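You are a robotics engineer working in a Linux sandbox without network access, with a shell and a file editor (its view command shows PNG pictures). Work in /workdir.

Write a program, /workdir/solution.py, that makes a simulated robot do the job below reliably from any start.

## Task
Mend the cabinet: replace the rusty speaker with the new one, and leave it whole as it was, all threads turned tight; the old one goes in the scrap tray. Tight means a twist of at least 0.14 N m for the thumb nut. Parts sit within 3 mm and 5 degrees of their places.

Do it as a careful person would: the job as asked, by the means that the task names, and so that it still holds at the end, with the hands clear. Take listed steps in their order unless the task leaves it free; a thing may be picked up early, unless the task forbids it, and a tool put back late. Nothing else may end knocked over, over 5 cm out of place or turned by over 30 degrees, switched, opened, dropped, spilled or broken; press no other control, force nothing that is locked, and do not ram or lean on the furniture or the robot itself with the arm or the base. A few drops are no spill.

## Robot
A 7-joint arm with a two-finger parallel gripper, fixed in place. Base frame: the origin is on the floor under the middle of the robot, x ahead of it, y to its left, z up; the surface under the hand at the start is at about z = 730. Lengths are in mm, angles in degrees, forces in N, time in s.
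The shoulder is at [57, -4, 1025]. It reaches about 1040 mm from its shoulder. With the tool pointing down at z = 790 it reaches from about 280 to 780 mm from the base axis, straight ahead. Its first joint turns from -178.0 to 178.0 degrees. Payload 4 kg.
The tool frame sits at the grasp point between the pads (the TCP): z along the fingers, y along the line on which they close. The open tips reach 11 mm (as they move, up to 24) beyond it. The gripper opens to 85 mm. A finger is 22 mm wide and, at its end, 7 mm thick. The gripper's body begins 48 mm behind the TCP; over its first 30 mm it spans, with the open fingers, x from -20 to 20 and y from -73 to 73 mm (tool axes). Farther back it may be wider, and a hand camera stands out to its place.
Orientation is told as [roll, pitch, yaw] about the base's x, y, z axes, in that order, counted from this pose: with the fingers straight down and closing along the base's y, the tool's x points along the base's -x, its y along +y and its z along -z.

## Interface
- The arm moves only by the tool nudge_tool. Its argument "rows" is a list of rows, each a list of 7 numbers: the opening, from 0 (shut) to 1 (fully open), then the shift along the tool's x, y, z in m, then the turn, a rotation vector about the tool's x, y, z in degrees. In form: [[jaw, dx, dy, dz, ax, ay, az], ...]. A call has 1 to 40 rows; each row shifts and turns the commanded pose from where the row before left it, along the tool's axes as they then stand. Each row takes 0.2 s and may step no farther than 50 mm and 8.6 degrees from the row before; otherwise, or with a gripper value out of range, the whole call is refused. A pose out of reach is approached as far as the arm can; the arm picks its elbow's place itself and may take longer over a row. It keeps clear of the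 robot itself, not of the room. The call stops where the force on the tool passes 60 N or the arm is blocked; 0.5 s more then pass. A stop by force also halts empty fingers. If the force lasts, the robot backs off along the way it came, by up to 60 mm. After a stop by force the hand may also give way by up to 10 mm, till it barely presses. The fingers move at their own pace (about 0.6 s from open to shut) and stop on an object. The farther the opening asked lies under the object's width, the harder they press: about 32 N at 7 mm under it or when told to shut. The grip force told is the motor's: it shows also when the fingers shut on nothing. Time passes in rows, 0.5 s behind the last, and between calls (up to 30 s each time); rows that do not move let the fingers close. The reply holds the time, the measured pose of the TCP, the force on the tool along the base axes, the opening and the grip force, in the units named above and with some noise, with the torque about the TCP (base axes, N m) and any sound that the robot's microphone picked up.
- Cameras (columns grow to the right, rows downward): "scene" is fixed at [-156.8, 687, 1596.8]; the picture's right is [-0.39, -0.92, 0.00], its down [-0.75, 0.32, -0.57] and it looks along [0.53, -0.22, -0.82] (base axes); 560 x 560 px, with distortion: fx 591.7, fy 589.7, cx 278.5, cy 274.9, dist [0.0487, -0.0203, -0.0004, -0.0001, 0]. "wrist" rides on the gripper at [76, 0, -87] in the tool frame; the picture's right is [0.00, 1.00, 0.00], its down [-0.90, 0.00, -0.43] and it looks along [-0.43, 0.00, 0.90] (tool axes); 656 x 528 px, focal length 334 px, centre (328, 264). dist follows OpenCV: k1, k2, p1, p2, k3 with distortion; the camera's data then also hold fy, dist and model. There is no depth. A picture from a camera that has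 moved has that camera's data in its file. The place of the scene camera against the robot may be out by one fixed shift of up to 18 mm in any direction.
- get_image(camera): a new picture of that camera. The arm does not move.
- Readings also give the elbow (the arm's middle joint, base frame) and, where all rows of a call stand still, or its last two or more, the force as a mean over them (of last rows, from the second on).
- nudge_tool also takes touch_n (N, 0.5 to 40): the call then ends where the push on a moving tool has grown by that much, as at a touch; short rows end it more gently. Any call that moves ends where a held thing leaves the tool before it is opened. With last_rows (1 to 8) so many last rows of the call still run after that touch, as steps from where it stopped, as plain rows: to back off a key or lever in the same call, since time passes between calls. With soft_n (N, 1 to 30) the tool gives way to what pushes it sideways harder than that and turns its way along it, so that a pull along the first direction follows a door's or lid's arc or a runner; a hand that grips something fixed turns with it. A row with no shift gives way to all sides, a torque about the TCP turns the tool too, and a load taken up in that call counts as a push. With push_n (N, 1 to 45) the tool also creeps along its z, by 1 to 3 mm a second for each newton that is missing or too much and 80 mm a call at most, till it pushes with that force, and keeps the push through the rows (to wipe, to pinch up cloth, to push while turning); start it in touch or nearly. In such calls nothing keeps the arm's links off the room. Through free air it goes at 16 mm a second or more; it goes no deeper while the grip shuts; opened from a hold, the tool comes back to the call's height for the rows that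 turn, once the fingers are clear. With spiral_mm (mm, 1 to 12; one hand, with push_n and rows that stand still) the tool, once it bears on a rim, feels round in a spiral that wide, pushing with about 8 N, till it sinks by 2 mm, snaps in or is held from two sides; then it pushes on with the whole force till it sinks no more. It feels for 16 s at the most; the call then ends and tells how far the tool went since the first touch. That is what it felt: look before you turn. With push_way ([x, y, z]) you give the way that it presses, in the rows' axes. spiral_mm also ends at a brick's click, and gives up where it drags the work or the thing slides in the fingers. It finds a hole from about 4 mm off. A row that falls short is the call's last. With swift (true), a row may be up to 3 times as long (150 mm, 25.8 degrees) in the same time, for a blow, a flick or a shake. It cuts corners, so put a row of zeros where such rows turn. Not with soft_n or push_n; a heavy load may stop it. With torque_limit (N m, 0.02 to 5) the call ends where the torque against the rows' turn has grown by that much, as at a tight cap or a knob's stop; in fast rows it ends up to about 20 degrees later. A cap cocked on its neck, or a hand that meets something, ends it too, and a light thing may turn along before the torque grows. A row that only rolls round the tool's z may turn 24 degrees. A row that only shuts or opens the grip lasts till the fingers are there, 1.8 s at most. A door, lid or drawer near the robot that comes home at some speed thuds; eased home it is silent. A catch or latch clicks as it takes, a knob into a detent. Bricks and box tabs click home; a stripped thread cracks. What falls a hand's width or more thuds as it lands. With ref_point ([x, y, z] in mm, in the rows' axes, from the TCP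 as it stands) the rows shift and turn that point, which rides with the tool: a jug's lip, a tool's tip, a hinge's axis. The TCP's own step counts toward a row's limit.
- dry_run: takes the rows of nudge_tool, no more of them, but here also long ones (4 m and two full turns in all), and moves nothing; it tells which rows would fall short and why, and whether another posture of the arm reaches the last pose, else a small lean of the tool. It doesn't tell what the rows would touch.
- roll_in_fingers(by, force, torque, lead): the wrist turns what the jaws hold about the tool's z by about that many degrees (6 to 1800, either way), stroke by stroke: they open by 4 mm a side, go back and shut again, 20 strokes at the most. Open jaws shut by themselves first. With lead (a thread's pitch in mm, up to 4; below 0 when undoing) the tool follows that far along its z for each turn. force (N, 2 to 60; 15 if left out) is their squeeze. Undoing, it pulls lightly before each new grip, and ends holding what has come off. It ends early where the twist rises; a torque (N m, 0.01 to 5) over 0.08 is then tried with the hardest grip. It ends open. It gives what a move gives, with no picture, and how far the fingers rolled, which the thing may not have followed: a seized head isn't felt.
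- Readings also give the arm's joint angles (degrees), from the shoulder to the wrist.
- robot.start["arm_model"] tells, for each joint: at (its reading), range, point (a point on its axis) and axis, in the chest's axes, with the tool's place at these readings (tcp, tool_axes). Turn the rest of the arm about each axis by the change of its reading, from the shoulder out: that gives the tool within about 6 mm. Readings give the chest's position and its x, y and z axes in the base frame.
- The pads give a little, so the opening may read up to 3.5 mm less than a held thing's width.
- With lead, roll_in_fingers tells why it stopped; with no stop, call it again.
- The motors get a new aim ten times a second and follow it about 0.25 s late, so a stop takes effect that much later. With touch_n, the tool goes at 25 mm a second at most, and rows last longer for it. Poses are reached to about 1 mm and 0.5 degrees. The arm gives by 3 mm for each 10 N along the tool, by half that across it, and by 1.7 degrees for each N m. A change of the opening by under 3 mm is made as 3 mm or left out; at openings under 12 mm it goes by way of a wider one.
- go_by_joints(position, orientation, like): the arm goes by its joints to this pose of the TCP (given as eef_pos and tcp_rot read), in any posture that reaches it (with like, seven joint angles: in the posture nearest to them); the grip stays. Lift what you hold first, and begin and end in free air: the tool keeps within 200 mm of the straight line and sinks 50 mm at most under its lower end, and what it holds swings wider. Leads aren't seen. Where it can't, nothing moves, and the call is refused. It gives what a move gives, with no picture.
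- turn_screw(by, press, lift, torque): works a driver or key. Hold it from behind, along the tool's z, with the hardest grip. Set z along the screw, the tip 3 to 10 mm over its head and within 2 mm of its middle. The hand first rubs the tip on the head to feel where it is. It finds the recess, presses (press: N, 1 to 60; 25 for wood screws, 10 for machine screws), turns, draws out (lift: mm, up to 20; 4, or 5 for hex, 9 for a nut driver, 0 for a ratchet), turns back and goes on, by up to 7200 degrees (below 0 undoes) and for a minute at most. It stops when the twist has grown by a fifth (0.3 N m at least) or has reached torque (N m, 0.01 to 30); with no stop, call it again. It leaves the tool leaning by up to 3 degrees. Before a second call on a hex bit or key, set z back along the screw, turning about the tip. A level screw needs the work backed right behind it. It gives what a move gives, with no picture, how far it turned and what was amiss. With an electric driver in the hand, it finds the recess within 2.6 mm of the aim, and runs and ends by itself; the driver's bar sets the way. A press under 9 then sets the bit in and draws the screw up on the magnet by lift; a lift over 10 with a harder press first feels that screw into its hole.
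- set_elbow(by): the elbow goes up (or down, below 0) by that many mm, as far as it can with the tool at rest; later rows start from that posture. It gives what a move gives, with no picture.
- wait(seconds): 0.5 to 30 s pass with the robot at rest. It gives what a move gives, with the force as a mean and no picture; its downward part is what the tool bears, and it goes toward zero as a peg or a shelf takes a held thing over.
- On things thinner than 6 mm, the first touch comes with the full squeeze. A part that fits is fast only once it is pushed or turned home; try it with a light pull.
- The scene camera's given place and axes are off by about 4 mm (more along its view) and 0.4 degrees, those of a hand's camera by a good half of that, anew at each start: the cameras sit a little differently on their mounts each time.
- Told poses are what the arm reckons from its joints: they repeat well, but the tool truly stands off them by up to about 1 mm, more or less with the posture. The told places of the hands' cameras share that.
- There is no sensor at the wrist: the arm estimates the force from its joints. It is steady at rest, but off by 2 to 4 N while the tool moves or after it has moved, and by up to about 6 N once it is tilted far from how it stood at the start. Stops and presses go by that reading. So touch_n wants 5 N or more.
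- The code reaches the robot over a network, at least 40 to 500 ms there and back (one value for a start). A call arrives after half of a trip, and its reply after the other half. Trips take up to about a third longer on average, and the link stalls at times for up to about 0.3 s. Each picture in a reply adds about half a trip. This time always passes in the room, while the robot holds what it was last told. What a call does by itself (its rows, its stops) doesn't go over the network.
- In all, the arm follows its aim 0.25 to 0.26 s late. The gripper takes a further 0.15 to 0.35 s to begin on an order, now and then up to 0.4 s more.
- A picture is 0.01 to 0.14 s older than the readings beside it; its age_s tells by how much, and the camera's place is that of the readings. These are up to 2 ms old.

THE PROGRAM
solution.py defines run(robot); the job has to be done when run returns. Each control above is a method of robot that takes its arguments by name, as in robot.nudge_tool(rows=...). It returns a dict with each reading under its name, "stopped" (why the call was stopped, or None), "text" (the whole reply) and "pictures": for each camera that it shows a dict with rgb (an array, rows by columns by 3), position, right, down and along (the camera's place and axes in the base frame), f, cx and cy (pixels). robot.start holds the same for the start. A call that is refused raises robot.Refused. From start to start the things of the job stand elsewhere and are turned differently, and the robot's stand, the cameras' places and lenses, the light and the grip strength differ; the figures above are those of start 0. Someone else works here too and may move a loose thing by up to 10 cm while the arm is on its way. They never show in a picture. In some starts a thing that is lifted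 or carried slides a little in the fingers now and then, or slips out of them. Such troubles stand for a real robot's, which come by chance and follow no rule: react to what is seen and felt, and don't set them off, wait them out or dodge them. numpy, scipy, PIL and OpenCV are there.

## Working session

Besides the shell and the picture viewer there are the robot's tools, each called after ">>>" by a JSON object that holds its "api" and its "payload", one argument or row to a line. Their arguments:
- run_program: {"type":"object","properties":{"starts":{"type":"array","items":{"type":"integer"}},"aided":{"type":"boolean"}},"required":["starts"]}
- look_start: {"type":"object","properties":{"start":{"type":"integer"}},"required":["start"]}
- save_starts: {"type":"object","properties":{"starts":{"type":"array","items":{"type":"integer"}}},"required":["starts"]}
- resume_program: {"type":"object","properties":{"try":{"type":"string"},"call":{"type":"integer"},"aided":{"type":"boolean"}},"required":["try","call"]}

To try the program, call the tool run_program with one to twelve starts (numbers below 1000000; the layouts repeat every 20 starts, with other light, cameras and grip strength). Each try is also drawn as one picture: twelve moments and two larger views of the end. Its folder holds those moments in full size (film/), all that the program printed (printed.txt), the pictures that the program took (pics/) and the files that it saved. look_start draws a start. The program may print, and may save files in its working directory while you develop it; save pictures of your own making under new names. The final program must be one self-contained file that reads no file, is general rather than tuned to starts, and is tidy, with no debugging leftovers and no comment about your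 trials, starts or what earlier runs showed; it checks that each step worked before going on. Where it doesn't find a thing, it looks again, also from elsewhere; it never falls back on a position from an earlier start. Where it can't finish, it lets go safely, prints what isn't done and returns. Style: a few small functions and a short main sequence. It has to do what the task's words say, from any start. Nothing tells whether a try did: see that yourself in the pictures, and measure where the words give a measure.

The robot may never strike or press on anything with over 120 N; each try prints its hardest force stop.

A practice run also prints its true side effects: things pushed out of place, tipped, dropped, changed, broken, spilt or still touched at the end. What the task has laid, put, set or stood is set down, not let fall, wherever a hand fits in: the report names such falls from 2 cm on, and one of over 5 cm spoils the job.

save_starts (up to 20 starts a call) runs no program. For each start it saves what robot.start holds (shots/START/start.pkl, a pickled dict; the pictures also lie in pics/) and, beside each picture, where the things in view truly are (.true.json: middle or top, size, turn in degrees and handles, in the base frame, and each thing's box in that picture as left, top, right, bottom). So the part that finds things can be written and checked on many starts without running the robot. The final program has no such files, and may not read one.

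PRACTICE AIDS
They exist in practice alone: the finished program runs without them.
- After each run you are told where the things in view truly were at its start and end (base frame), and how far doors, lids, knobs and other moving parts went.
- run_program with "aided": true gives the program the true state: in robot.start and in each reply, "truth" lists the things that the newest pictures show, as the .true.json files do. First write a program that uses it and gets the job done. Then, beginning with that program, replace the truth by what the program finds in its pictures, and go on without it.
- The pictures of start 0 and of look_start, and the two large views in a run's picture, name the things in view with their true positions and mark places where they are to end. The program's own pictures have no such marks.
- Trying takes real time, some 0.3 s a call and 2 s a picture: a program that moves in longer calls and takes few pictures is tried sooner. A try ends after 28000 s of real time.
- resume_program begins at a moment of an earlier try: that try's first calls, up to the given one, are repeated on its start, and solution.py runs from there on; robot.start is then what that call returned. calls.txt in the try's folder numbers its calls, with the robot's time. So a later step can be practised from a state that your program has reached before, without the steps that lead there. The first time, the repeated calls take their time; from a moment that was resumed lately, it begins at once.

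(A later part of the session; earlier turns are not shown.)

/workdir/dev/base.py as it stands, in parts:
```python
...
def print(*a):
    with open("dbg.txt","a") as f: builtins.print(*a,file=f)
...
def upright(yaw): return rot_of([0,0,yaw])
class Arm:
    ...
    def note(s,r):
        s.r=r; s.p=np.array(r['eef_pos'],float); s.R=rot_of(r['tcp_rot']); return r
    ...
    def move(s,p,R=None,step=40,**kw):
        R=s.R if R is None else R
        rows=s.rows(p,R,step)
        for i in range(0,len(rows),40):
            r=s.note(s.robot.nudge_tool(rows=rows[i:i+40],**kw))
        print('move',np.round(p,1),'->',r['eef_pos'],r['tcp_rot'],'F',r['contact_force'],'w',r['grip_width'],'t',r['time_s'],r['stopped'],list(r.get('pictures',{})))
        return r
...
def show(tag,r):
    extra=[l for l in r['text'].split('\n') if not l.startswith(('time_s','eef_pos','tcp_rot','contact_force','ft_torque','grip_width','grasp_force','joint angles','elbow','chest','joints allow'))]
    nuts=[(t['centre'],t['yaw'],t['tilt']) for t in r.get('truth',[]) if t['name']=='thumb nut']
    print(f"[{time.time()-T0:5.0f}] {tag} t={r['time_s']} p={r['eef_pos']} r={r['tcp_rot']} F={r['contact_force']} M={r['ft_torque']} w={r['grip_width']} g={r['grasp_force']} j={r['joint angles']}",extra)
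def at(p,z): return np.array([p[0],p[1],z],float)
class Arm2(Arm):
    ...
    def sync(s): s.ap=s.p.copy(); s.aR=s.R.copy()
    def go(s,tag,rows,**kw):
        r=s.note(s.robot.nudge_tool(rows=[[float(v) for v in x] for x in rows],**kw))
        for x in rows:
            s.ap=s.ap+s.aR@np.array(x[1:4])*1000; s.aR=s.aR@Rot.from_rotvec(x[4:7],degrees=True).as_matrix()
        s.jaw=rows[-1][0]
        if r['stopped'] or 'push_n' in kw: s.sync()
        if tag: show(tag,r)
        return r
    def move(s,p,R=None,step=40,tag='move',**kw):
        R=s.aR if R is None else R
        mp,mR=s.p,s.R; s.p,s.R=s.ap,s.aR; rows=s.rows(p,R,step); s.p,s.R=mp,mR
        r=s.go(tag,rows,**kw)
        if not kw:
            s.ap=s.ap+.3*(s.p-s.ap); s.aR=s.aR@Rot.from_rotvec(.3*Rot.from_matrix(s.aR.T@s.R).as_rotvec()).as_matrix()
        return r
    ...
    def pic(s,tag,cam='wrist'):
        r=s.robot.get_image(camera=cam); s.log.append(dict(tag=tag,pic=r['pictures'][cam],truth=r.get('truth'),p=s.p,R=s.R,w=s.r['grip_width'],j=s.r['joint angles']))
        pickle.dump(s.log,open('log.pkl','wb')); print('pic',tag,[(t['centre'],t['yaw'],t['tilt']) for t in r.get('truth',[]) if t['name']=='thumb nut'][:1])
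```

```bash
cd /workdir; tail -19 runs/009_start0/calls.txt | tr '\n' ';'; cat dev/base.py > solution.py; cat >> solution.py <<'EOF'
def run(robot):
    a=Arm2(robot); a.jaw=shut=15/85; op=32/85
    a.go(None,[[shut,0,0,0,0,0,-24]]*6)
    for k in range(7):
        rows=[] if k==0 else [[op,0,0,0,0,0,0]]+[[op,0,0,0,0,0,-24]]*12
        if rows: a.go(None,rows+[[shut,0,0,0,0,0,0]])
        r=a.go('stroke',[[shut,0,0,0.64/12000,0,0,24]]*12,torque_limit=0.45)
        if r['stopped']: break
        if k<2:
            a.go('pull',[[shut,0,0,-0.003,0,0,0]]); a.go('back',[[shut,0,0,0.003,0,0,0]])
    a.pic('down')
    a.go('open',[[op,0,0,0,0,0,0]]+[[op,0,0,0,0,0,-24]]*6)
    for k in range(3):
        r=a.note(robot.roll_in_fingers(by=540,lead=0.8,force=15,torque=0.25)); show('roll',r); a.pic('rolled')
        if r['stopped']: break
EOF
```

```text
106 194.9 s nudge_tool;107 195.6 s nudge_tool;108 199.6 s nudge_tool;109 200.4 s nudge_tool;110 202.2 s nudge_tool;111 207.5 s nudge_tool;112 208.3 s nudge_tool;113 209.2 s nudge_tool;114 209.9 s nudge_tool;115 211.7 s nudge_tool;116 216.0 s nudge_tool;117 216.8 s nudge_tool;118 217.6 s nudge_tool;119 221.7 s nudge_tool;120 222.5 s nudge_tool;121 224.1 s nudge_tool;122 225.0 s nudge_tool;123 225.0 s get_image;124 226.3 s nudge_tool;
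```

>>> {"api": "resume_program", "payload": {
  "try": "009_start0",
  "call": 117,
  "aided": true
}}

```text
start 0: the program ran to its end; ended at 313 s after 22 calls; force stops 0; side effects: none; picture: runs/010_start0/film.png
truly, at the start (base frame, mm): new speaker middle [122.0, 547.0, 768.0], turned 49.0 degrees; thumb nut middle [293.0, 448.0, 768.0], turned -45.0 degrees; thumb nut middle [378.0, 533.0, 768.0], turned -45.0 degrees; thumb nut middle [378.0, 363.0, 768.0], turned -45.0 degrees; thumb nut middle [462.0, 448.0, 768.0], turned -45.0 degrees; rusty speaker middle [378.0, 448.0, 784.0], turned -45.0 degrees; scrap tray top [556.0, 263.0, 743.0], turned 135.0 degrees; scrap tray middle [556.0, 263.0, 751.0], turned -45.0 degrees
truly, at the end (base frame, mm): new speaker middle [122.0, 547.0, 768.0], turned 49.0 degrees; thumb nut middle [293.0, 445.0, 768.0], turned -153.0 degrees; thumb nut middle [376.0, 531.0, 768.0], turned -44.0 degrees; thumb nut middle [379.0, 361.0, 768.0], turned -44.0 degrees; thumb nut middle [462.0, 447.0, 768.0], turned -44.0 degrees; rusty speaker middle [377.0, 446.0, 784.0], turned -44.0 degrees; grey job board middle [349.0, 420.0, 734.0], turned -45.0 degrees; speaker cabinet front middle [377.0, 446.0, 759.0], turned -44.0 degrees; scrap tray middle [556.0, 263.0, 751.0], turned -45.0 degrees; leaflet middle [637.0, 688.0, 863.0], turned -60.0 degrees
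```

```bash
cd /workdir; D=$(ls -d runs/* | tail -1); echo $D; cat $D/dbg.txt | sed 's/ j=[^]]*\]//' | cut -c1-400; tail -12 $D/calls.txt | tr '\n' ';'
```

```text
runs/010_start0
[   87] stroke t=226.0 p=[292.8, 444.6, 795.7] r=[0.1, -0.4, 80.8] F=[2.1, -2.9, 4.4] M=[0.53, -0.05, -0.18] w=21.2 g=24.2 []
[   89] pull t=226.8 p=[292.8, 444.6, 795.7] r=[0.2, -0.3, 81.0] F=[1.9, -0.7, -2.7] M=[0.6, 0.0, -0.2] w=21.2 g=23.6 []
[   92] back t=227.5 p=[292.9, 444.6, 795.7] r=[0.2, -0.3, 81.1] F=[0.1, -2.6, 2.8] M=[0.55, 0.01, -0.19] w=21.2 g=23.8 []
[  117] stroke t=238.8 p=[292.6, 444.7, 794.2] r=[-0.1, -0.2, 81.1] F=[2.1, 0.8, 2.6] M=[0.47, 0.32, -0.17] w=22.0 g=25.1 []
[  119] pull t=239.5 p=[292.6, 444.7, 794.3] r=[-0.1, -0.4, 81.0] F=[3.8, 3.2, -3.3] M=[0.42, 0.23, -0.04] w=22.0 g=25.8 []
[  121] back t=240.3 p=[292.6, 444.7, 794.2] r=[0.0, -0.4, 81.0] F=[2.8, 1.8, 2.8] M=[0.37, 0.24, -0.04] w=22.0 g=24.9 []
[  146] stroke t=250.8 p=[292.7, 444.1, 792.9] r=[0.0, -0.3, 80.8] F=[2.8, -0.5, 0.4] M=[0.27, 0.26, -0.18] w=21.6 g=24.5 []
[  171] stroke t=261.2 p=[292.4, 444.8, 791.7] r=[0.1, -0.1, 80.9] F=[1.1, -2.2, 2.0] M=[0.38, -0.01, -0.14] w=21.6 g=24.4 []
[  198] stroke t=271.6 p=[292.5, 444.5, 789.8] r=[0.1, -0.3, 80.8] F=[1.6, -1.7, 1.3] M=[0.41, 0.34, -0.31] w=21.6 g=24.4 []
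[  230] stroke t=282.1 p=[292.6, 444.3, 789.4] r=[0.1, -0.2, 81.1] F=[4.6, -0.7, 2.5] M=[0.12, 0.37, -0.07] w=21.6 g=25.0 []
[  269] stroke t=292.4 p=[292.7, 444.6, 788.2] r=[0.1, -0.3, 81.0] F=[1.2, -1.2, 3.7] M=[0.35, 0.48, -0.15] w=22.0 g=24.7 []
pic down [([293.0, 445.0, 769.0], 22.0, 0)]
[  281] open t=295.6 p=[292.4, 444.6, 788.6] r=[0.1, 0.2, -134.9] F=[2.2, -1.8, 3.2] M=[0.3, 0.5, -0.21] w=31.7 g=0.0 []
[  346] roll t=312.5 p=[292.4, 445.1, 789.7] r=[0.1, 0.1, 102.1] F=[1.2, -1.5, 1.2] M=[0.57, 0.19, -0.16] w=32.4 g=0.1 ['mean force: [1.17, -1.47, 1.28]', 'fingers rolled: 151.0', 'strokes: 3', 'stopped: the twist at the wrist rose to the torque asked for']
pic rolled [([293.0, 445.0, 768.0], -153.0, 0)]
128 256.9 s nudge_tool;129 261.2 s nudge_tool;130 267.2 s nudge_tool;131 271.6 s nudge_tool;132 277.7 s nudge_tool;133 282.1 s nudge_tool;134 288.1 s nudge_tool;135 292.4 s nudge_tool;136 292.5 s get_image;137 295.6 s nudge_tool;138 312.5 s roll_in_fingers;139 312.5 s get_image;
```

```bash
cd /workdir; cat dev/base.py > solution.py; cat >> solution.py <<'EOF'
def run(robot):
    a=Arm2(robot); a.jaw=op=32/85; shut=15/85
    p=at(a.p,791); R=upright(-135)
    a.move(p,R); a.pic('start')
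    def roll(by,tq,f=15):
        r=a.note(robot.roll_in_fingers(by=by,lead=0.8*np.sign(by),force=f,torque=tq)); show(f'roll {by} {tq}',r); a.sync(); a.jaw=op; a.pic('rolled'); a.move(p,R,tag=None)
    roll(90,0.25); roll(90,0.35)
    roll(-90,1.0,30)
    roll(180,0.1); roll(90,0.15); roll(90,0.2); roll(90,0.3)
    a.go('shut',[[shut,0,0,0,0,0,0]])
    for k in range(4): a.go('twist',[[shut,0,0,0,0,0,1.5],[shut,0,0,0,0,0,0],[shut,0,0,0,0,0,0]]); a.pic('tw')
    a.go('twist',[[shut,0,0,0,0,0,24]]*2); a.pic('tw')
    a.go('open',[[op,0,0,0,0,0,0]]); a.move(p,R,tag=None)
    roll(90,0.6); roll(90,1.2)
EOF
```

```text
(no output)
```

>>> {"api": "resume_program", "payload": {
  "try": "010_start0",
  "call": 138,
  "aided": true
}}

```text
start 0: the program ran to its end; ended at 446 s after 42 calls; force stops 0; side effects: none; picture: runs/011_start0/film.png
truly, at the start (base frame, mm): new speaker middle [122.0, 547.0, 768.0], turned 49.0 degrees; thumb nut middle [293.0, 448.0, 768.0], turned -45.0 degrees; thumb nut middle [378.0, 533.0, 768.0], turned -45.0 degrees; thumb nut middle [378.0, 363.0, 768.0], turned -45.0 degrees; thumb nut middle [462.0, 448.0, 768.0], turned -45.0 degrees; rusty speaker middle [378.0, 448.0, 784.0], turned -45.0 degrees; scrap tray top [556.0, 263.0, 743.0], turned 135.0 degrees; scrap tray middle [556.0, 263.0, 751.0], turned -45.0 degrees
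truly, at the end (base frame, mm): new speaker middle [122.0, 547.0, 768.0], turned 49.0 degrees; thumb nut middle [292.0, 445.0, 768.0], turned -160.0 degrees; thumb nut middle [376.0, 531.0, 768.0], turned -44.0 degrees; thumb nut middle [379.0, 361.0, 768.0], turned -44.0 degrees; rusty speaker middle [377.0, 446.0, 784.0], turned -44.0 degrees; grey job board middle [349.0, 420.0, 734.0], turned -45.0 degrees; speaker cabinet front middle [377.0, 446.0, 759.0], turned -44.0 degrees; scrap tray middle [556.0, 263.0, 751.0], turned -45.0 degrees; leaflet middle [637.0, 688.0, 863.0], turned -60.0 degrees
```

```bash
cd /workdir; D=$(ls -d runs/* | tail -1); echo $D; cat $D/dbg.txt | sed 's/ j=[^]]*\]//; s/.mean force[^]]*\].,//' | cut -c1-330
```

```text
runs/011_start0
[  303] move t=316.2 p=[292.3, 445.4, 791.3] r=[-0.2, -0.1, -134.7] F=[-0.2, -1.7, 2.5] M=[0.48, -0.2, -0.11] w=32.4 g=0.0 []
pic start [([293.0, 445.0, 768.0], -153.0, 0)]
[  331] roll 90 0.25 t=327.6 p=[292.3, 445.0, 791.3] r=[0.1, 0.0, -138.4] F=[1.1, -1.6, 0.3] M=[0.53, 0.22, -0.25] w=32.4 g=0.0 [ 'fingers rolled: 2.0', 'strokes: 2', 'stopped: the twist at the wrist rose to the torque asked for']
pic rolled [([293.0, 445.0, 768.0], -153.0, 0)]
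[  378] roll 90 0.35 t=345.6 p=[292.5, 444.5, 791.0] r=[-0.1, -0.1, 126.8] F=[3.3, -0.8, 0.3] M=[0.12, 0.47, -0.08] w=32.4 g=0.0 [ 'fingers rolled: 90.0', 'strokes: 3']
pic rolled [([293.0, 445.0, 768.0], -159.0, 0)]
[  404] roll -90 1.0 t=356.7 p=[291.9, 445.2, 791.0] r=[0.3, -0.1, -45.1] F=[1.3, 0.0, 2.6] M=[-0.05, 0.27, -0.24] w=33.5 g=0.1 [ 'fingers rolled: -90.0', 'strokes: 2']
pic rolled [([293.0, 445.0, 769.0], -93.0, 0)]
[  439] roll 180 0.1 t=372.3 p=[293.0, 445.1, 791.3] r=[-0.1, -0.6, -144.8] F=[-0.1, -1.1, 1.9] M=[0.44, 0.08, -0.4] w=32.4 g=0.1 [ 'fingers rolled: 31.0', 'strokes: 2', 'stopped: the twist at the wrist rose to the torque asked for']
pic rolled [([293.0, 445.0, 768.0], -132.0, 0)]
[  467] roll 90 0.15 t=385.1 p=[293.2, 445.4, 790.9] r=[-0.1, 0.0, -144.0] F=[0.6, -1.0, 0.9] M=[0.24, 0.27, -0.19] w=33.5 g=0.2 [ 'fingers rolled: 2.0', 'strokes: 2', 'stopped: the twist at the wrist rose to the torque asked for']
pic rolled [([293.0, 445.0, 768.0], -138.0, 0)]
[  495] roll 90 0.2 t=397.9 p=[293.9, 446.0, 791.1] r=[0.0, 0.1, -144.8] F=[1.2, -0.3, 0.4] M=[0.21, 0.22, -0.05] w=32.8 g=0.0 [ 'fingers rolled: 1.0', 'strokes: 2', 'stopped: the twist at the wrist rose to the torque asked for']
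pic rolled [([292.0, 445.0, 768.0], -149.0, 0)]
[  526] roll 90 0.3 t=410.7 p=[292.9, 445.3, 791.3] r=[-0.1, 0.1, -145.2] F=[1.6, -0.2, 0.6] M=[0.23, 0.46, -0.09] w=32.4 g=0.0 [ 'fingers rolled: 2.0', 'strokes: 2', 'stopped: the twist at the wrist rose to the torque asked for']
pic rolled [([292.0, 445.0, 768.0], -157.0, 0)]
[  530] shut t=413.0 p=[292.7, 445.3, 791.5] r=[-0.1, 0.1, -135.2] F=[1.2, -1.5, 2.5] M=[0.44, 0.21, -0.05] w=21.6 g=24.9 ['mean force: [1.4, -1.64, 2.06]']
[  534] twist t=414.1 p=[292.8, 445.3, 791.5] r=[-0.2, 0.1, -136.7] F=[1.1, -1.9, 2.5] M=[0.48, 0.19, -0.18] w=21.6 g=24.6 ['mean force: [0.93, -1.69, 2.6]']
pic tw [([292.0, 445.0, 768.0], -157.0, 0)]
[  539] twist t=415.4 p=[292.8, 445.3, 791.5] r=[-0.2, 0.1, -138.2] F=[0.3, -1.1, 1.1] M=[0.33, 0.09, -0.32] w=21.6 g=24.8 ['mean force: [0.22, -1.09, 1.17]']
pic tw [([292.0, 445.0, 768.0], -157.0, 0)]
[  545] twist t=416.7 p=[292.8, 445.3, 791.5] r=[-0.2, 0.1, -139.7] F=[1.4, -2.5, 1.2] M=[0.53, 0.29, -0.15] w=21.6 g=24.2 ['mean force: [1.23, -2.4, 1.4]']
pic tw [([292.0, 445.0, 768.0], -157.0, 0)]
[  552] twist t=418.0 p=[292.9, 445.3, 791.5] r=[-0.3, 0.1, -141.1] F=[0.4, -1.6, 1.9] M=[0.45, 0.21, 0.02] w=21.2 g=24.0 ['mean force: [0.57, -2.02, 2.06]']
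pic tw [([292.0, 445.0, 768.0], -157.0, 0)]
[  560] twist t=420.1 p=[292.3, 445.1, 791.3] r=[0.1, -0.2, 170.7] F=[-0.7, -0.1, 2.1] M=[0.52, 0.03, -0.29] w=22.0 g=25.6 []
pic tw [([292.0, 445.0, 768.0], -157.0, 0)]
[  564] open t=421.2 p=[293.4, 444.3, 791.3] r=[0.1, -0.2, 170.7] F=[0.9, -1.2, 1.0] M=[0.34, 0.23, -0.19] w=32.0 g=0.1 ['mean force: [0.26, -0.71, 1.49]']
[  589] roll 90 0.6 t=432.6 p=[292.4, 445.0, 791.4] r=[0.4, 0.1, 134.7] F=[1.7, -1.5, 2.3] M=[0.47, 0.14, -0.12] w=32.8 g=0.2 [ 'fingers rolled: 90.0', 'strokes: 2']
pic rolled [([292.0, 445.0, 768.0], -159.0, 0)]
[  611] roll 90 1.2 t=443.2 p=[292.2, 444.9, 791.3] r=[-0.2, 0.0, 135.1] F=[2.6, -1.1, 2.1] M=[0.39, 0.54, -0.13] w=32.8 g=0.0 [ 'fingers rolled: 90.0', 'strokes: 2']
pic rolled [([292.0, 445.0, 768.0], -160.0, 0)]
```

```bash
cd /workdir; cat > dev/dv.py <<'EOF'
import numpy as np, cv2, pickle, glob
def load(i): return pickle.load(open(glob.glob(f'/workdir/runs/00[67]_start{i}/log.pkl')[0],'rb'))
def th(e,n): return [t for t in e['truth'] if t['name']==n and 'centre' in t]
def top(pic,c,z,half,ppm,yaw=0):
    g=(np.arange(int(2*half*ppm))+.5)/ppm-half; X,Y=np.meshgrid(g,-g); a=np.radians(yaw)
    P=np.stack([c[0]+X*np.cos(a)-Y*np.sin(a),c[1]+X*np.sin(a)+Y*np.cos(a),np.full_like(X,z)],-1)-pic['position']
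    d=P@pic['along']; u=P@pic['right']/d*pic['f']+pic['cx']; v=P@pic['down']/d*pic['f']+pic['cy']
    return cv2.remap(pic['rgb'],u.astype('f4'),v.astype('f4'),cv2.INTER_CUBIC)
def save(n,im): cv2.imwrite('/workdir/pics/'+n,im[...,::-1])
EOF
cd dev; python3 -c "
from dv import *
L=load(2); e=L[8]; n=th(e,'new speaker')[0]; print(n, e['pic']['position'])
A=top(e['pic'],n['centre'],743,105,4,n['yaw'])
e=L[2]; c=th(e,'rusty speaker')[0]; B=top(e['pic'],c['centre'],779,140,3,-45)
save('a.png',np.hstack([A,B]))
"
```

```text
{'name': 'new speaker', 'centre': [245.0, 598.0, 768.0], 'size': [160.0, 160.0, 58.0], 'yaw': 178.0, 'tilt': 0, 'foot_top_z': [739.0, 797.0], 'handles': [[245.0, 598.0, 786.0]]} [258.2 672.2 937.5]
```

View /workdir/pics/a.png

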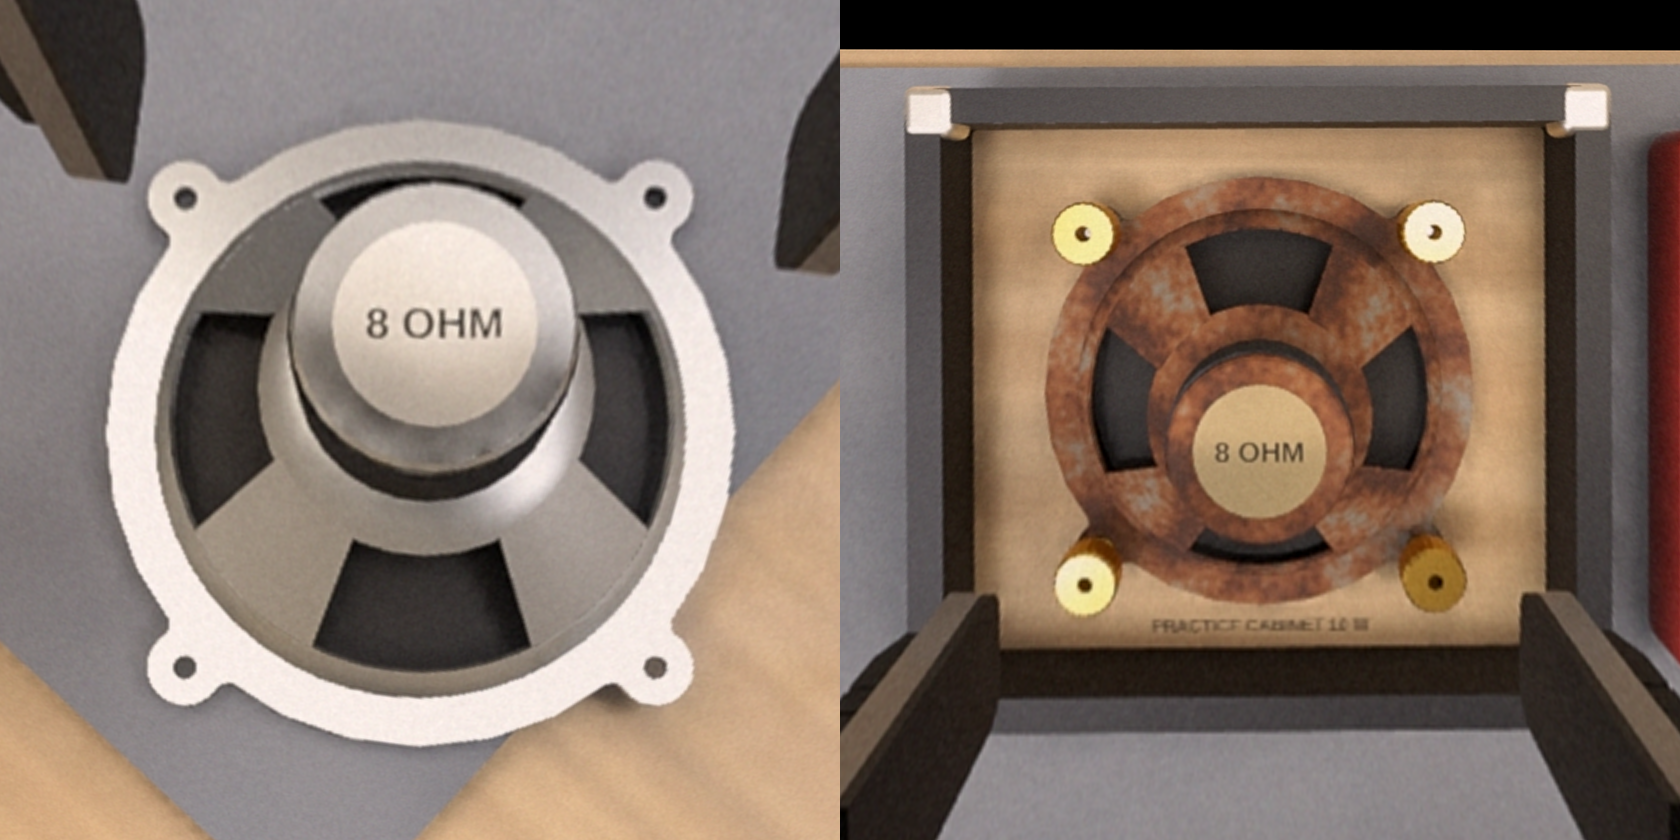

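```bash
cd /workdir/dev; cat > vis.py <<'EOF'
import cv2
import numpy as np
from scipy.optimize import least_squares
from scipy.spatial.transform import Rotation

def turn(*rotvec):
    return Rotation.from_rotvec(rotvec, degrees=True).as_matrix()

def frame(pose):
    return turn(pose[4], pose[5], 0) @ turn(0, 0, pose[3])

def arc(x, y, z, radius, first=0, last=360, count=24):
    a = np.radians(first + (np.arange(count) + 0.5) * (last - first) / count)
    c, s, o = np.cos(a), np.sin(a), np.zeros(count)
    return np.column_stack([x + radius * c, y + radius * s, z + o, -s, c, o])

def line(a, b, count=40):
    way = np.subtract(b, a) / np.linalg.norm(np.subtract(b, a))
    return np.column_stack([np.linspace(a, b, count), np.tile(way, (count, 1))])

class View:
    def __init__(self, pic, opening=85, mount=np.zeros(6)):
        self.pic, self.opening, self.mount = pic, opening, mount
        self.rgb = cv2.GaussianBlur(pic['rgb'].astype(np.float32), (0, 0), 0.7)
        self.told = np.column_stack([pic['right'], pic['down'], pic['along']])

    def project(self, points, mount=None):
        mount = self.mount if mount is None else mount
        p = ((points - self.pic['position']) @ self.told - mount[:3]) @ turn(*mount[3:])
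        xy = p[..., :2] / np.maximum(p[..., 2:], 1)
        return xy * [self.pic['f'], self.pic.get('fy', self.pic['f'])] + [self.pic['cx'], self.pic['cy']]

    def shows(self, uv):
        u, v = uv[..., 0], uv[..., 1]
        h, w = self.rgb.shape[:2]
        free = (v < 296) | ((abs(u - w / 2) < 1.3 * self.opening) & (v < 480))
        return (u > 3) & (u < w - 4) & (v > 3) & (v < h - 4) & free

    def sample(self, uv):
        return cv2.remap(self.rgb, uv.astype(np.float32), None, cv2.INTER_LINEAR, borderMode=cv2.BORDER_REPLICATE)

def placed(model, pose):
    R = frame(pose)
    return model[:, :3] @ R.T + pose[:3], model[:, 3:] @ R.T

def match(view, model, pose, reach):
    points, ways = placed(model, pose)
    uv = view.project(points)
    t = view.project(points + 0.1 * ways) - uv
    normal = t[:, ::-1] * [1, -1] / np.linalg.norm(t, axis=1, keepdims=True)
    steps = np.arange(-reach - 1, reach + 1.1, 0.5)
    profile = view.sample(uv[:, None] + steps[:, None] * normal[:, None])
    slope = np.linalg.norm(profile[:, 2:] - profile[:, :-2], axis=2)
    a, b, c = slope[:, :-2], slope[:, 1:-1], slope[:, 2:]
    worth = b * ((b >= a) & (b > c)) * np.exp(-0.5 * (steps[2:-2] / reach) ** 2)
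    k = np.arange(len(uv)), worth.argmax(1)
    shift = steps[2:-2][k[1]] + 0.25 * (a[k] - c[k]) / np.minimum(a[k] - 2 * b[k] + c[k], -1e-6)
    shown = view.shows(uv)
    good = shown & (worth[k] > 0) & (b[k] > 6)
    return model[good], (uv + shift[:, None] * normal)[good], normal[good], shown.sum()

def misfit(view, matched, pose, mount=None):
    model, seen, normal, _ = matched
    return ((view.project(placed(model, pose)[0], mount) - seen) * normal).sum(1)
EOF
cat > t1.py <<'EOF'
from dv import *; from vis import *
np.set_printoptions(precision=2,suppress=True,linewidth=200)
def exact(c):
    u=(c[0]+c[1])/2**.5; v=(c[1]-c[0])/2**.5; u=round((u-34.1)/50)*50+34.1; v=round(v/50)*50
    return np.array([(u-v)/2**.5,(u+v)/2**.5])
CORN=[(60,60),(-60,60),(-60,-60),(60,-60)]
nuts=np.vstack([arc(x,y,23,r,count=n) for x,y in CORN for r,n in ((10.7,32),(2.5,16))])
def calib(i):
    L=load(i); c=exact(th(L[2],'rusty speaker')[0]['centre']); V=[View(L[k]['pic'],L[k]['w']) for k in (2,3,4,5)]
    x=np.r_[c,-45,np.zeros(6)]; P=lambda x:np.array([x[0],x[1],755,x[2],0,0])
    for reach in (10,8,5,3,2,2):
        for v in V: v.mount=x[3:]
        M=[match(v,nuts if reach<6 else nuts[np.tile(np.arange(48)<32,4)],P(x),reach) for v in V]
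        f=lambda x:np.r_[np.concatenate([misfit(v,m,P(x),x[3:]) for v,m in zip(V,M)]),x[3:6]/5,x[6:]/.6]
        s=least_squares(f,x,loss='cauchy',f_scale=reach/4); x=s.x
    for v in V: v.mount=x[3:]
    return L,V,P(x),x,c,s
if __name__=='__main__':
  for i in range(20):
    L,V,p,x,c,s=calib(i)
    # wall edge offsets
    out=[]
    for v in V[:3]:
        for ax,sg,h in ((0,1,105),(0,-1,105),(1,1,95),(1,-1,95)):
            cam=(v.pic['position']-p[:3])@frame(p)
            if cam[ax]*sg>h-10: continue
            a=np.zeros(3); a[ax]=sg*h; b=a.copy(); a[1-ax]=-70; b[1-ax]=70
            m=match(v,line(a,b),p,5)
            if len(m[0])<10: continue
            g=lambda d:np.median(misfit(v,(m[0]+np.eye(6)[ax]*sg*d,*m[1:]),p))
            out.append((ax,h+g(0)/(g(0)-g(1))))
    print(i,x[:2]-c,x[2:],'rms',np.median(abs(s.fun)).round(2),np.array([o[1] for o in out if o[0]==0]),np.array([o[1] for o in out if o[0]==1]))
EOF
python3 t1.py
```

```text
0 [-0.97  0.75] [-45.22   0.89  -0.14   0.83   0.02  -0.01   0.22] rms 0.6 [108.33 107.92 107.63 105.86 105.4  107.79] [98.23 98.35 97.91 98.36 98.21]
1 [-0.1   1.04] [-45.22   0.36  -1.04   3.23  -0.02  -0.19   0.32] rms 0.61 [108.4  107.87 108.09 104.88 105.79 109.06] [97.63 98.64 98.4  98.16 98.91 98.17]
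2 [ 0.61 -0.38] [-44.98   0.55   2.77  -3.42  -0.14   0.17   0.39] rms 0.58 [108.4  108.17 108.73 104.58 103.49 108.47] [95.3  98.18 98.6  98.01 98.41 98.41]
3 [1.53 0.14] [-45.11   1.79   2.51   0.32   0.12  -0.19   0.16] rms 0.59 [108.46 108.15 108.25 105.48 104.84 108.39] [97.69 98.46 98.13 98.4  98.27]
4 [-0.03  0.91] [-44.89  -3.13   1.91   3.79  -0.23  -0.06   0.1 ] rms 0.63 [108.53 108.2  108.26 105.38 104.72 108.24] [98.32 98.55 98.19 98.35 98.35]
5 [-1.01 -0.84] [-45.33  -0.57   0.25   1.55   0.25  -0.1    0.39] rms 0.63 [108.39 107.97 108.03 105.   103.48 108.53] [95.94 98.03 98.42 98.12 98.25 98.3 ]
6 [ 0.4  -0.77] [-45.36   0.51   1.5    4.22   0.14  -0.28   0.68] rms 0.66 [108.44 108.34 108.02 104.24 104.78 107.83] [95.26 98.07 98.54 97.99 98.33 98.23]
7 [-0.89 -1.09] [-44.95   0.82   2.06  -2.08  -0.06  -0.17  -0.21] rms 0.63 [108.62 108.68 108.67 104.64 104.62 108.66] [98.63 98.67 98.35 98.48 98.54]
8 [-0.32 -1.61] [-44.97   2.86   0.38  -2.9   -0.21   0.04  -0.15] rms 0.51 [108.42 108.3  109.02 104.94 104.42 108.28] [98.37 98.74 98.46 98.51 98.03]
9 [0.11 1.61] [-45.11   2.01  -0.39  -5.3   -0.    -0.09   0.21] rms 0.58 [108.5  108.06 108.2  105.24 105.31 108.79] [97.97 98.52 97.93 98.49 98.45]
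10 [0.28 0.42] [-45.06   1.92   2.05   3.32  -0.12  -0.42   0.05] rms 0.61 [108.32 108.12 108.4  105.46 104.69 108.56] [98.02 98.5  98.27 98.68 98.27]
11 [-0.41  0.41] [-45.01  -1.12   2.12   4.06   0.03   0.27  -0.13] rms 0.6 [108.5  107.5  108.18 105.26 104.78 108.28] [97.04 97.67 98.2  97.94 98.36 98.01]
12 [0.64 0.13] [-45.07   2.42  -0.54  -0.5    0.01  -0.33   0.36] rms 0.57 [108.41 108.24 108.91 103.82 104.78 109.01] [98.4  98.79 98.09 98.65 98.31]
13 [-0.67 -1.4 ] [-45.01   1.69  -0.79  -2.83   0.16  -0.01   0.17] rms 0.57 [108.36 108.35 107.84 105.1  104.47 108.13] [98.29 98.61 98.05 98.26 98.08]
14 [0.48 0.33] [-45.1    1.36  -1.45  -4.71  -0.14   0.09   0.19] rms 0.55 [108.6  108.33 108.56 104.95 104.47 108.74] [94.19 98.32 98.62 98.02 98.4  98.26]
15 [ 0.34 -1.09] [-45.    -2.67   0.28  -1.81  -0.07   0.11  -0.06] rms 0.57 [108.29 108.11 108.66 104.75 104.43 108.5 ] [98.13 98.69 98.24 98.14 98.36]
16 [-0.61 -1.09] [-45.39   0.89   4.55  -0.64   0.09  -0.31   0.56] rms 0.62 [108.55 108.24 108.25 104.49 105.84 108.12] [98.2  98.5  98.23 98.44 98.26]
17 [0.26 0.19] [-44.95  -0.9    1.05   0.24   0.16  -0.04  -0.02] rms 0.58 [108.47 108.34 108.73 103.23 104.78 108.74] [98.43 98.79 98.34 98.66 98.47]
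18 [-0.54 -1.15] [-45.1   -2.26   2.46   0.21   0.14  -0.2    0.06] rms 0.59 [108.35 108.   108.26 105.06 108.13] [97.91 98.47 98.27 98.17 98.2 ]
19 [1.15 0.27] [-44.97   0.03   2.58   2.72   0.16  -0.15  -0.04] rms 0.58 [108.55 108.08 108.24 105.62 104.54 108.13] [98.47 98.62 98.32 98.71 97.98]
```

```bash
cd /workdir/dev; cat > t2.py <<'EOF'
from t1 import *
def walls(view,p,hx=108,hy=98,zt=24,z0=0):
    cam=(view.pic['position']-p[:3])@frame(p); out=[]
    for ax,h,o in ((0,hx,hy),(1,hy,hx)):
        for sg in (1,-1):
            a=np.zeros(3); a[ax]=sg*h; a[2]=zt if cam[ax]*sg>h else z0; b=a.copy(); a[1-ax]=-(o-22); b[1-ax]=o-22
            out.append(line(a,b))
    return np.vstack(out)
def model(v,p,g): return np.vstack([arc(x,y,g[2],r,count=n) for x,y in CORN for r,n in ((g[0],32),(g[1],16))]+[walls(v,p,g[3],g[4],g[5])])
G=[]
for i in range(20):
    L,V,p,x,c,s=calib(i)
    x=np.r_[x,11,2.2,23,108,98,24]; P=lambda x:np.array([x[0],x[1],755,x[2],0,0])
    for reach in (3,2,2):
        for v in V: v.mount=x[3:9]
        M=[]
        for v in V:
            m0=model(v,P(x),x[9:]); m=match(v,m0,P(x),reach); idx=[np.flatnonzero((m0==r).all(1))[0] for r in m[0]]; M.append((idx,m))
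        p0=P(x)
        f=lambda x:np.r_[np.concatenate([misfit(v,(model(v,p0,x[9:])[idx],*m[1:]),P(x),x[3:9]) for v,(idx,m) in zip(V,M)]),x[3:6]/5,x[6:9]/.6,(x[14]-24)/.5]
        s=least_squares(f,x,loss='cauchy',f_scale=.4); x=s.x
    print(i,x[:2]-c,x[2:9],x[9:],np.median(abs(s.fun)).round(2)); G.append(x[9:])
print(np.mean(G,0))
EOF
python3 t2.py
```

```text
0 [-0.84  0.75] [-45.05   0.16  -1.03   1.44  -0.16   0.17   0.01] [ 10.08   2.68  22.95 107.92  97.95  24.03] 0.25
1 [-0.01  1.03] [-45.07  -0.32  -1.74   4.05  -0.05  -0.02   0.17] [ 10.16   2.44  22.19 108.01  97.8   21.92] 0.31
2 [ 0.74 -0.32] [-44.99   0.58   2.27  -2.78  -0.16   0.15   0.35] [ 10.11   2.52  22.57 107.93  98.05  24.02] 0.17
3 [1.61 0.23] [-45.02   1.15   1.77   0.89   0.    -0.05   0.  ] [ 10.08   2.65  22.73 107.94  98.    23.95] 0.18
4 [0.07 0.97] [-44.81  -3.34   1.13   4.29  -0.36  -0.02  -0.03] [ 10.09   2.6   22.79 108.02  98.09  23.97] 0.14
5 [-0.94 -0.79] [-45.19  -1.37  -0.58   2.11   0.09   0.06   0.21] [ 10.06   2.68  22.86 107.99  97.99  24.16] 0.15
6 [ 0.53 -0.75] [-45.18  -0.01   0.68   4.74  -0.03  -0.16   0.45] [ 10.07   2.71  22.94 107.98  98.    23.96] 0.14
7 [-0.78 -1.01] [-45.06   0.76   1.48  -1.45  -0.09  -0.18  -0.14] [ 10.13   2.36  22.55 108.05  98.23  23.99] 0.2
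8 [-0.21 -1.49] [-44.98   2.81  -0.42  -2.13  -0.28   0.04  -0.18] [ 10.22   2.4   22.46 107.97  98.    23.26] 0.25
9 [0.23 1.65] [-44.99   1.75  -1.27  -4.83  -0.15  -0.04   0.04] [ 10.12   2.58  22.79 107.98  98.08  24.07] 0.2
10 [0.48 0.53] [-44.93   1.35   1.32   3.71  -0.23  -0.28  -0.11] [ 10.09   2.57  22.88 108.1   98.12  24.09] 0.18
11 [-0.19  0.46] [-44.95  -0.82   1.31   4.52  -0.08   0.21  -0.22] [ 10.08   2.66  22.8  107.76  97.84  24.04] 0.31
12 [0.76 0.18] [-44.9    1.83  -0.28  -0.15   0.15  -0.19   0.19] [ 10.13   2.46  22.69 108.17  98.13  23.95] 0.18
13 [-0.66 -1.25] [-45.01   1.44  -1.84  -2.22  -0.02   0.02   0.14] [ 10.12   2.55  22.57 107.92  97.95  23.05] 0.2
14 [0.62 0.43] [-45.06   1.28  -1.75  -4.31  -0.14   0.1    0.11] [ 10.17   2.45  22.67 108.1   98.08  23.9 ] 0.19
15 [ 0.42 -1.04] [-44.95  -3.03  -0.1   -1.38  -0.09   0.16  -0.15] [ 10.1    2.58  22.75 108.01  98.08  24.04] 0.18
16 [-0.46 -1.03] [-45.25  -0.11   3.78  -0.1   -0.05  -0.08   0.39] [ 10.08   2.7   22.86 108.09  98.07  24.03] 0.16
17 [0.41 0.29] [-44.95  -1.21   0.15   0.93   0.04   0.02  -0.06] [ 10.15   2.38  22.53 108.08  98.18  24.13] 0.18
18 [-0.44 -1.11] [-45.04  -2.83   1.71   0.54   0.02  -0.08  -0.07] [ 10.07   2.65  22.89 107.93  98.    23.96] 0.17
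19 [1.22 0.39] [-44.9   -0.23   1.69   3.25   0.01  -0.1   -0.1 ] [ 10.11   2.61  22.82 108.11  98.02  24.  ] 0.29
[ 10.11   2.56  22.71 108.    98.03  23.83]
```

```bash
cd /workdir/dev; cat > t3.py <<'EOF'
from t1 import *
from t2b import *
def spk(g):
    out=[]
    for k,(x,y) in enumerate(CORN):
        a=45+90*k
        out+=[arc(0,0,4,g[0],a+12,a+78,20),arc(x,y,4,g[1],a-95,a+95,16),arc(x,y,4,g[2],count=12)]
    return np.vstack(out+[arc(0,0,4,g[3],count=60),arc(0,0,g[6],g[4],count=40),arc(0,0,g[6],g[5],count=40)])
G=[]
for i in range(20):
    L,x=calib2(i); mount=x[3:]
    for k in (7,8):
        if k==8 and i in (0,7): continue
        v=View(L[k]['pic'],85,mount); n=th(L[k],'new speaker')[0]
        y=np.r_[n['centre'][:2],n['yaw'],80,10,3,68,26,19,58]; P=lambda y:np.array([y[0],y[1],739,y[2],0,0])
        for reach in (5,3,2,2):
            m0=spk(y[3:]); m=match(v,m0,P(y),reach); idx=[np.flatnonzero((m0==r).all(1))[0] for r in m[0]]
            s=least_squares(lambda y:misfit(v,(spk(y[3:])[idx],*m[1:]),P(y)),y,loss='cauchy',f_scale=reach/5); y=s.x
        if i<6: print(i,y[:2]-n['centre'][:2],round(y[2]-n['yaw'],2),y[3:],np.median(abs(s.fun)).round(2),len(idx),m[3])
        G.append(y[3:])
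print(np.median(G,0),np.std(G,0))
EOF
cat > t2b.py <<'EOF'
from t1 import *
def walls(view,p,hx=108,hy=98,zt=24,z0=0):
    cam=(view.pic['position']-p[:3])@frame(p); out=[]
    for ax,h,o in ((0,hx,hy),(1,hy,hx)):
        for sg in (1,-1):
            a=np.zeros(3); a[ax]=sg*h; a[2]=zt if cam[ax]*sg>h else z0; b=a.copy(); a[1-ax]=-(o-22); b[1-ax]=o-22
            out.append(line(a,b))
    return np.vstack(out)
def calib2(i):
    L,V,p,x,c,s=calib(i); P=lambda x:np.array([x[0],x[1],755,x[2],0,0])
    N=np.vstack([arc(x,y,22.8,r,count=n) for x,y in CORN for r,n in ((10.1,32),(2.55,16))])
    for reach in (3,2,2):
        for v in V: v.mount=x[3:]
        M=[match(v,np.vstack([N,walls(v,P(x))]),P(x),reach) for v in V]
        x=least_squares(lambda x:np.r_[np.concatenate([misfit(v,m,P(x),x[3:]) for v,m in zip(V,M)]),x[3:6]/5,x[6:]/.6],x,loss='cauchy',f_scale=.4).x
    return L,x
EOF
python3 t3.py; python3 -c "
from dv import *
L=pickle.load(open('/workdir/runs/008_start0/log.pkl','rb'))
z=lambda im,x,y,h:cv2.resize(im[y-h:y+h,x-h:x+h],(560,560),interpolation=cv2.INTER_CUBIC)
A=z(L[0]['pic']['rgb'],326,305,60); B=z(L[4]['pic']['rgb'],326,40,40); C=z(load(0)[5]['pic']['rgb'],580,285,50)
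save('a.png',np.hstack([A,B,C]))"
```

```text
0 [-0.56  0.44] -0.05 [79.8   9.6   2.94 67.88 26.12 18.9  57.77] 0.12 292 332
1 [-0.45  1.78] -0.45 [  79.73    9.57    2.72   67.64   26.33 -530.81   57.38] 0.22 292 292
1 [0.66 1.15] -0.62 [79.7   9.54  2.78 67.64 26.04 18.98 58.16] 0.23 322 332
2 [1.06 0.22] -0.26 [79.8   9.59  2.75 67.72 26.3  18.93 57.58] 0.13 301 332
2 [0.79 0.09] -0.3 [79.7   9.5   2.82 67.65 25.95 18.99 58.09] 0.19 327 332
3 [2.19 0.17] -0.4 [79.76  9.6   2.88 67.79 26.13 18.99 57.94] 0.13 307 332
3 [2.12 0.37] -0.44 [79.61  9.44  2.96 67.71 25.94 18.95 58.11] 0.17 328 332
4 [0.17 1.49] -0.25 [79.67  9.5   2.84 67.72 26.14 18.84 57.83] 0.16 313 332
4 [-0.11  1.54] -0.21 [79.69  9.51  2.89 67.74 25.9  18.95 58.29] 0.16 327 328
5 [-1.42 -1.05] 0.18 [79.55  9.4   2.96 67.65 26.06 18.87 57.54] 0.18 306 332
5 [-0.62 -1.22] 0.08 [79.62  9.44  3.01 67.79 26.86 19.31 56.54] 0.24 331 332
[79.73  9.54  2.85 67.71 26.2  18.94 57.94] [ 0.09  0.07  0.11  0.11  0.41 96.51  0.46]
```

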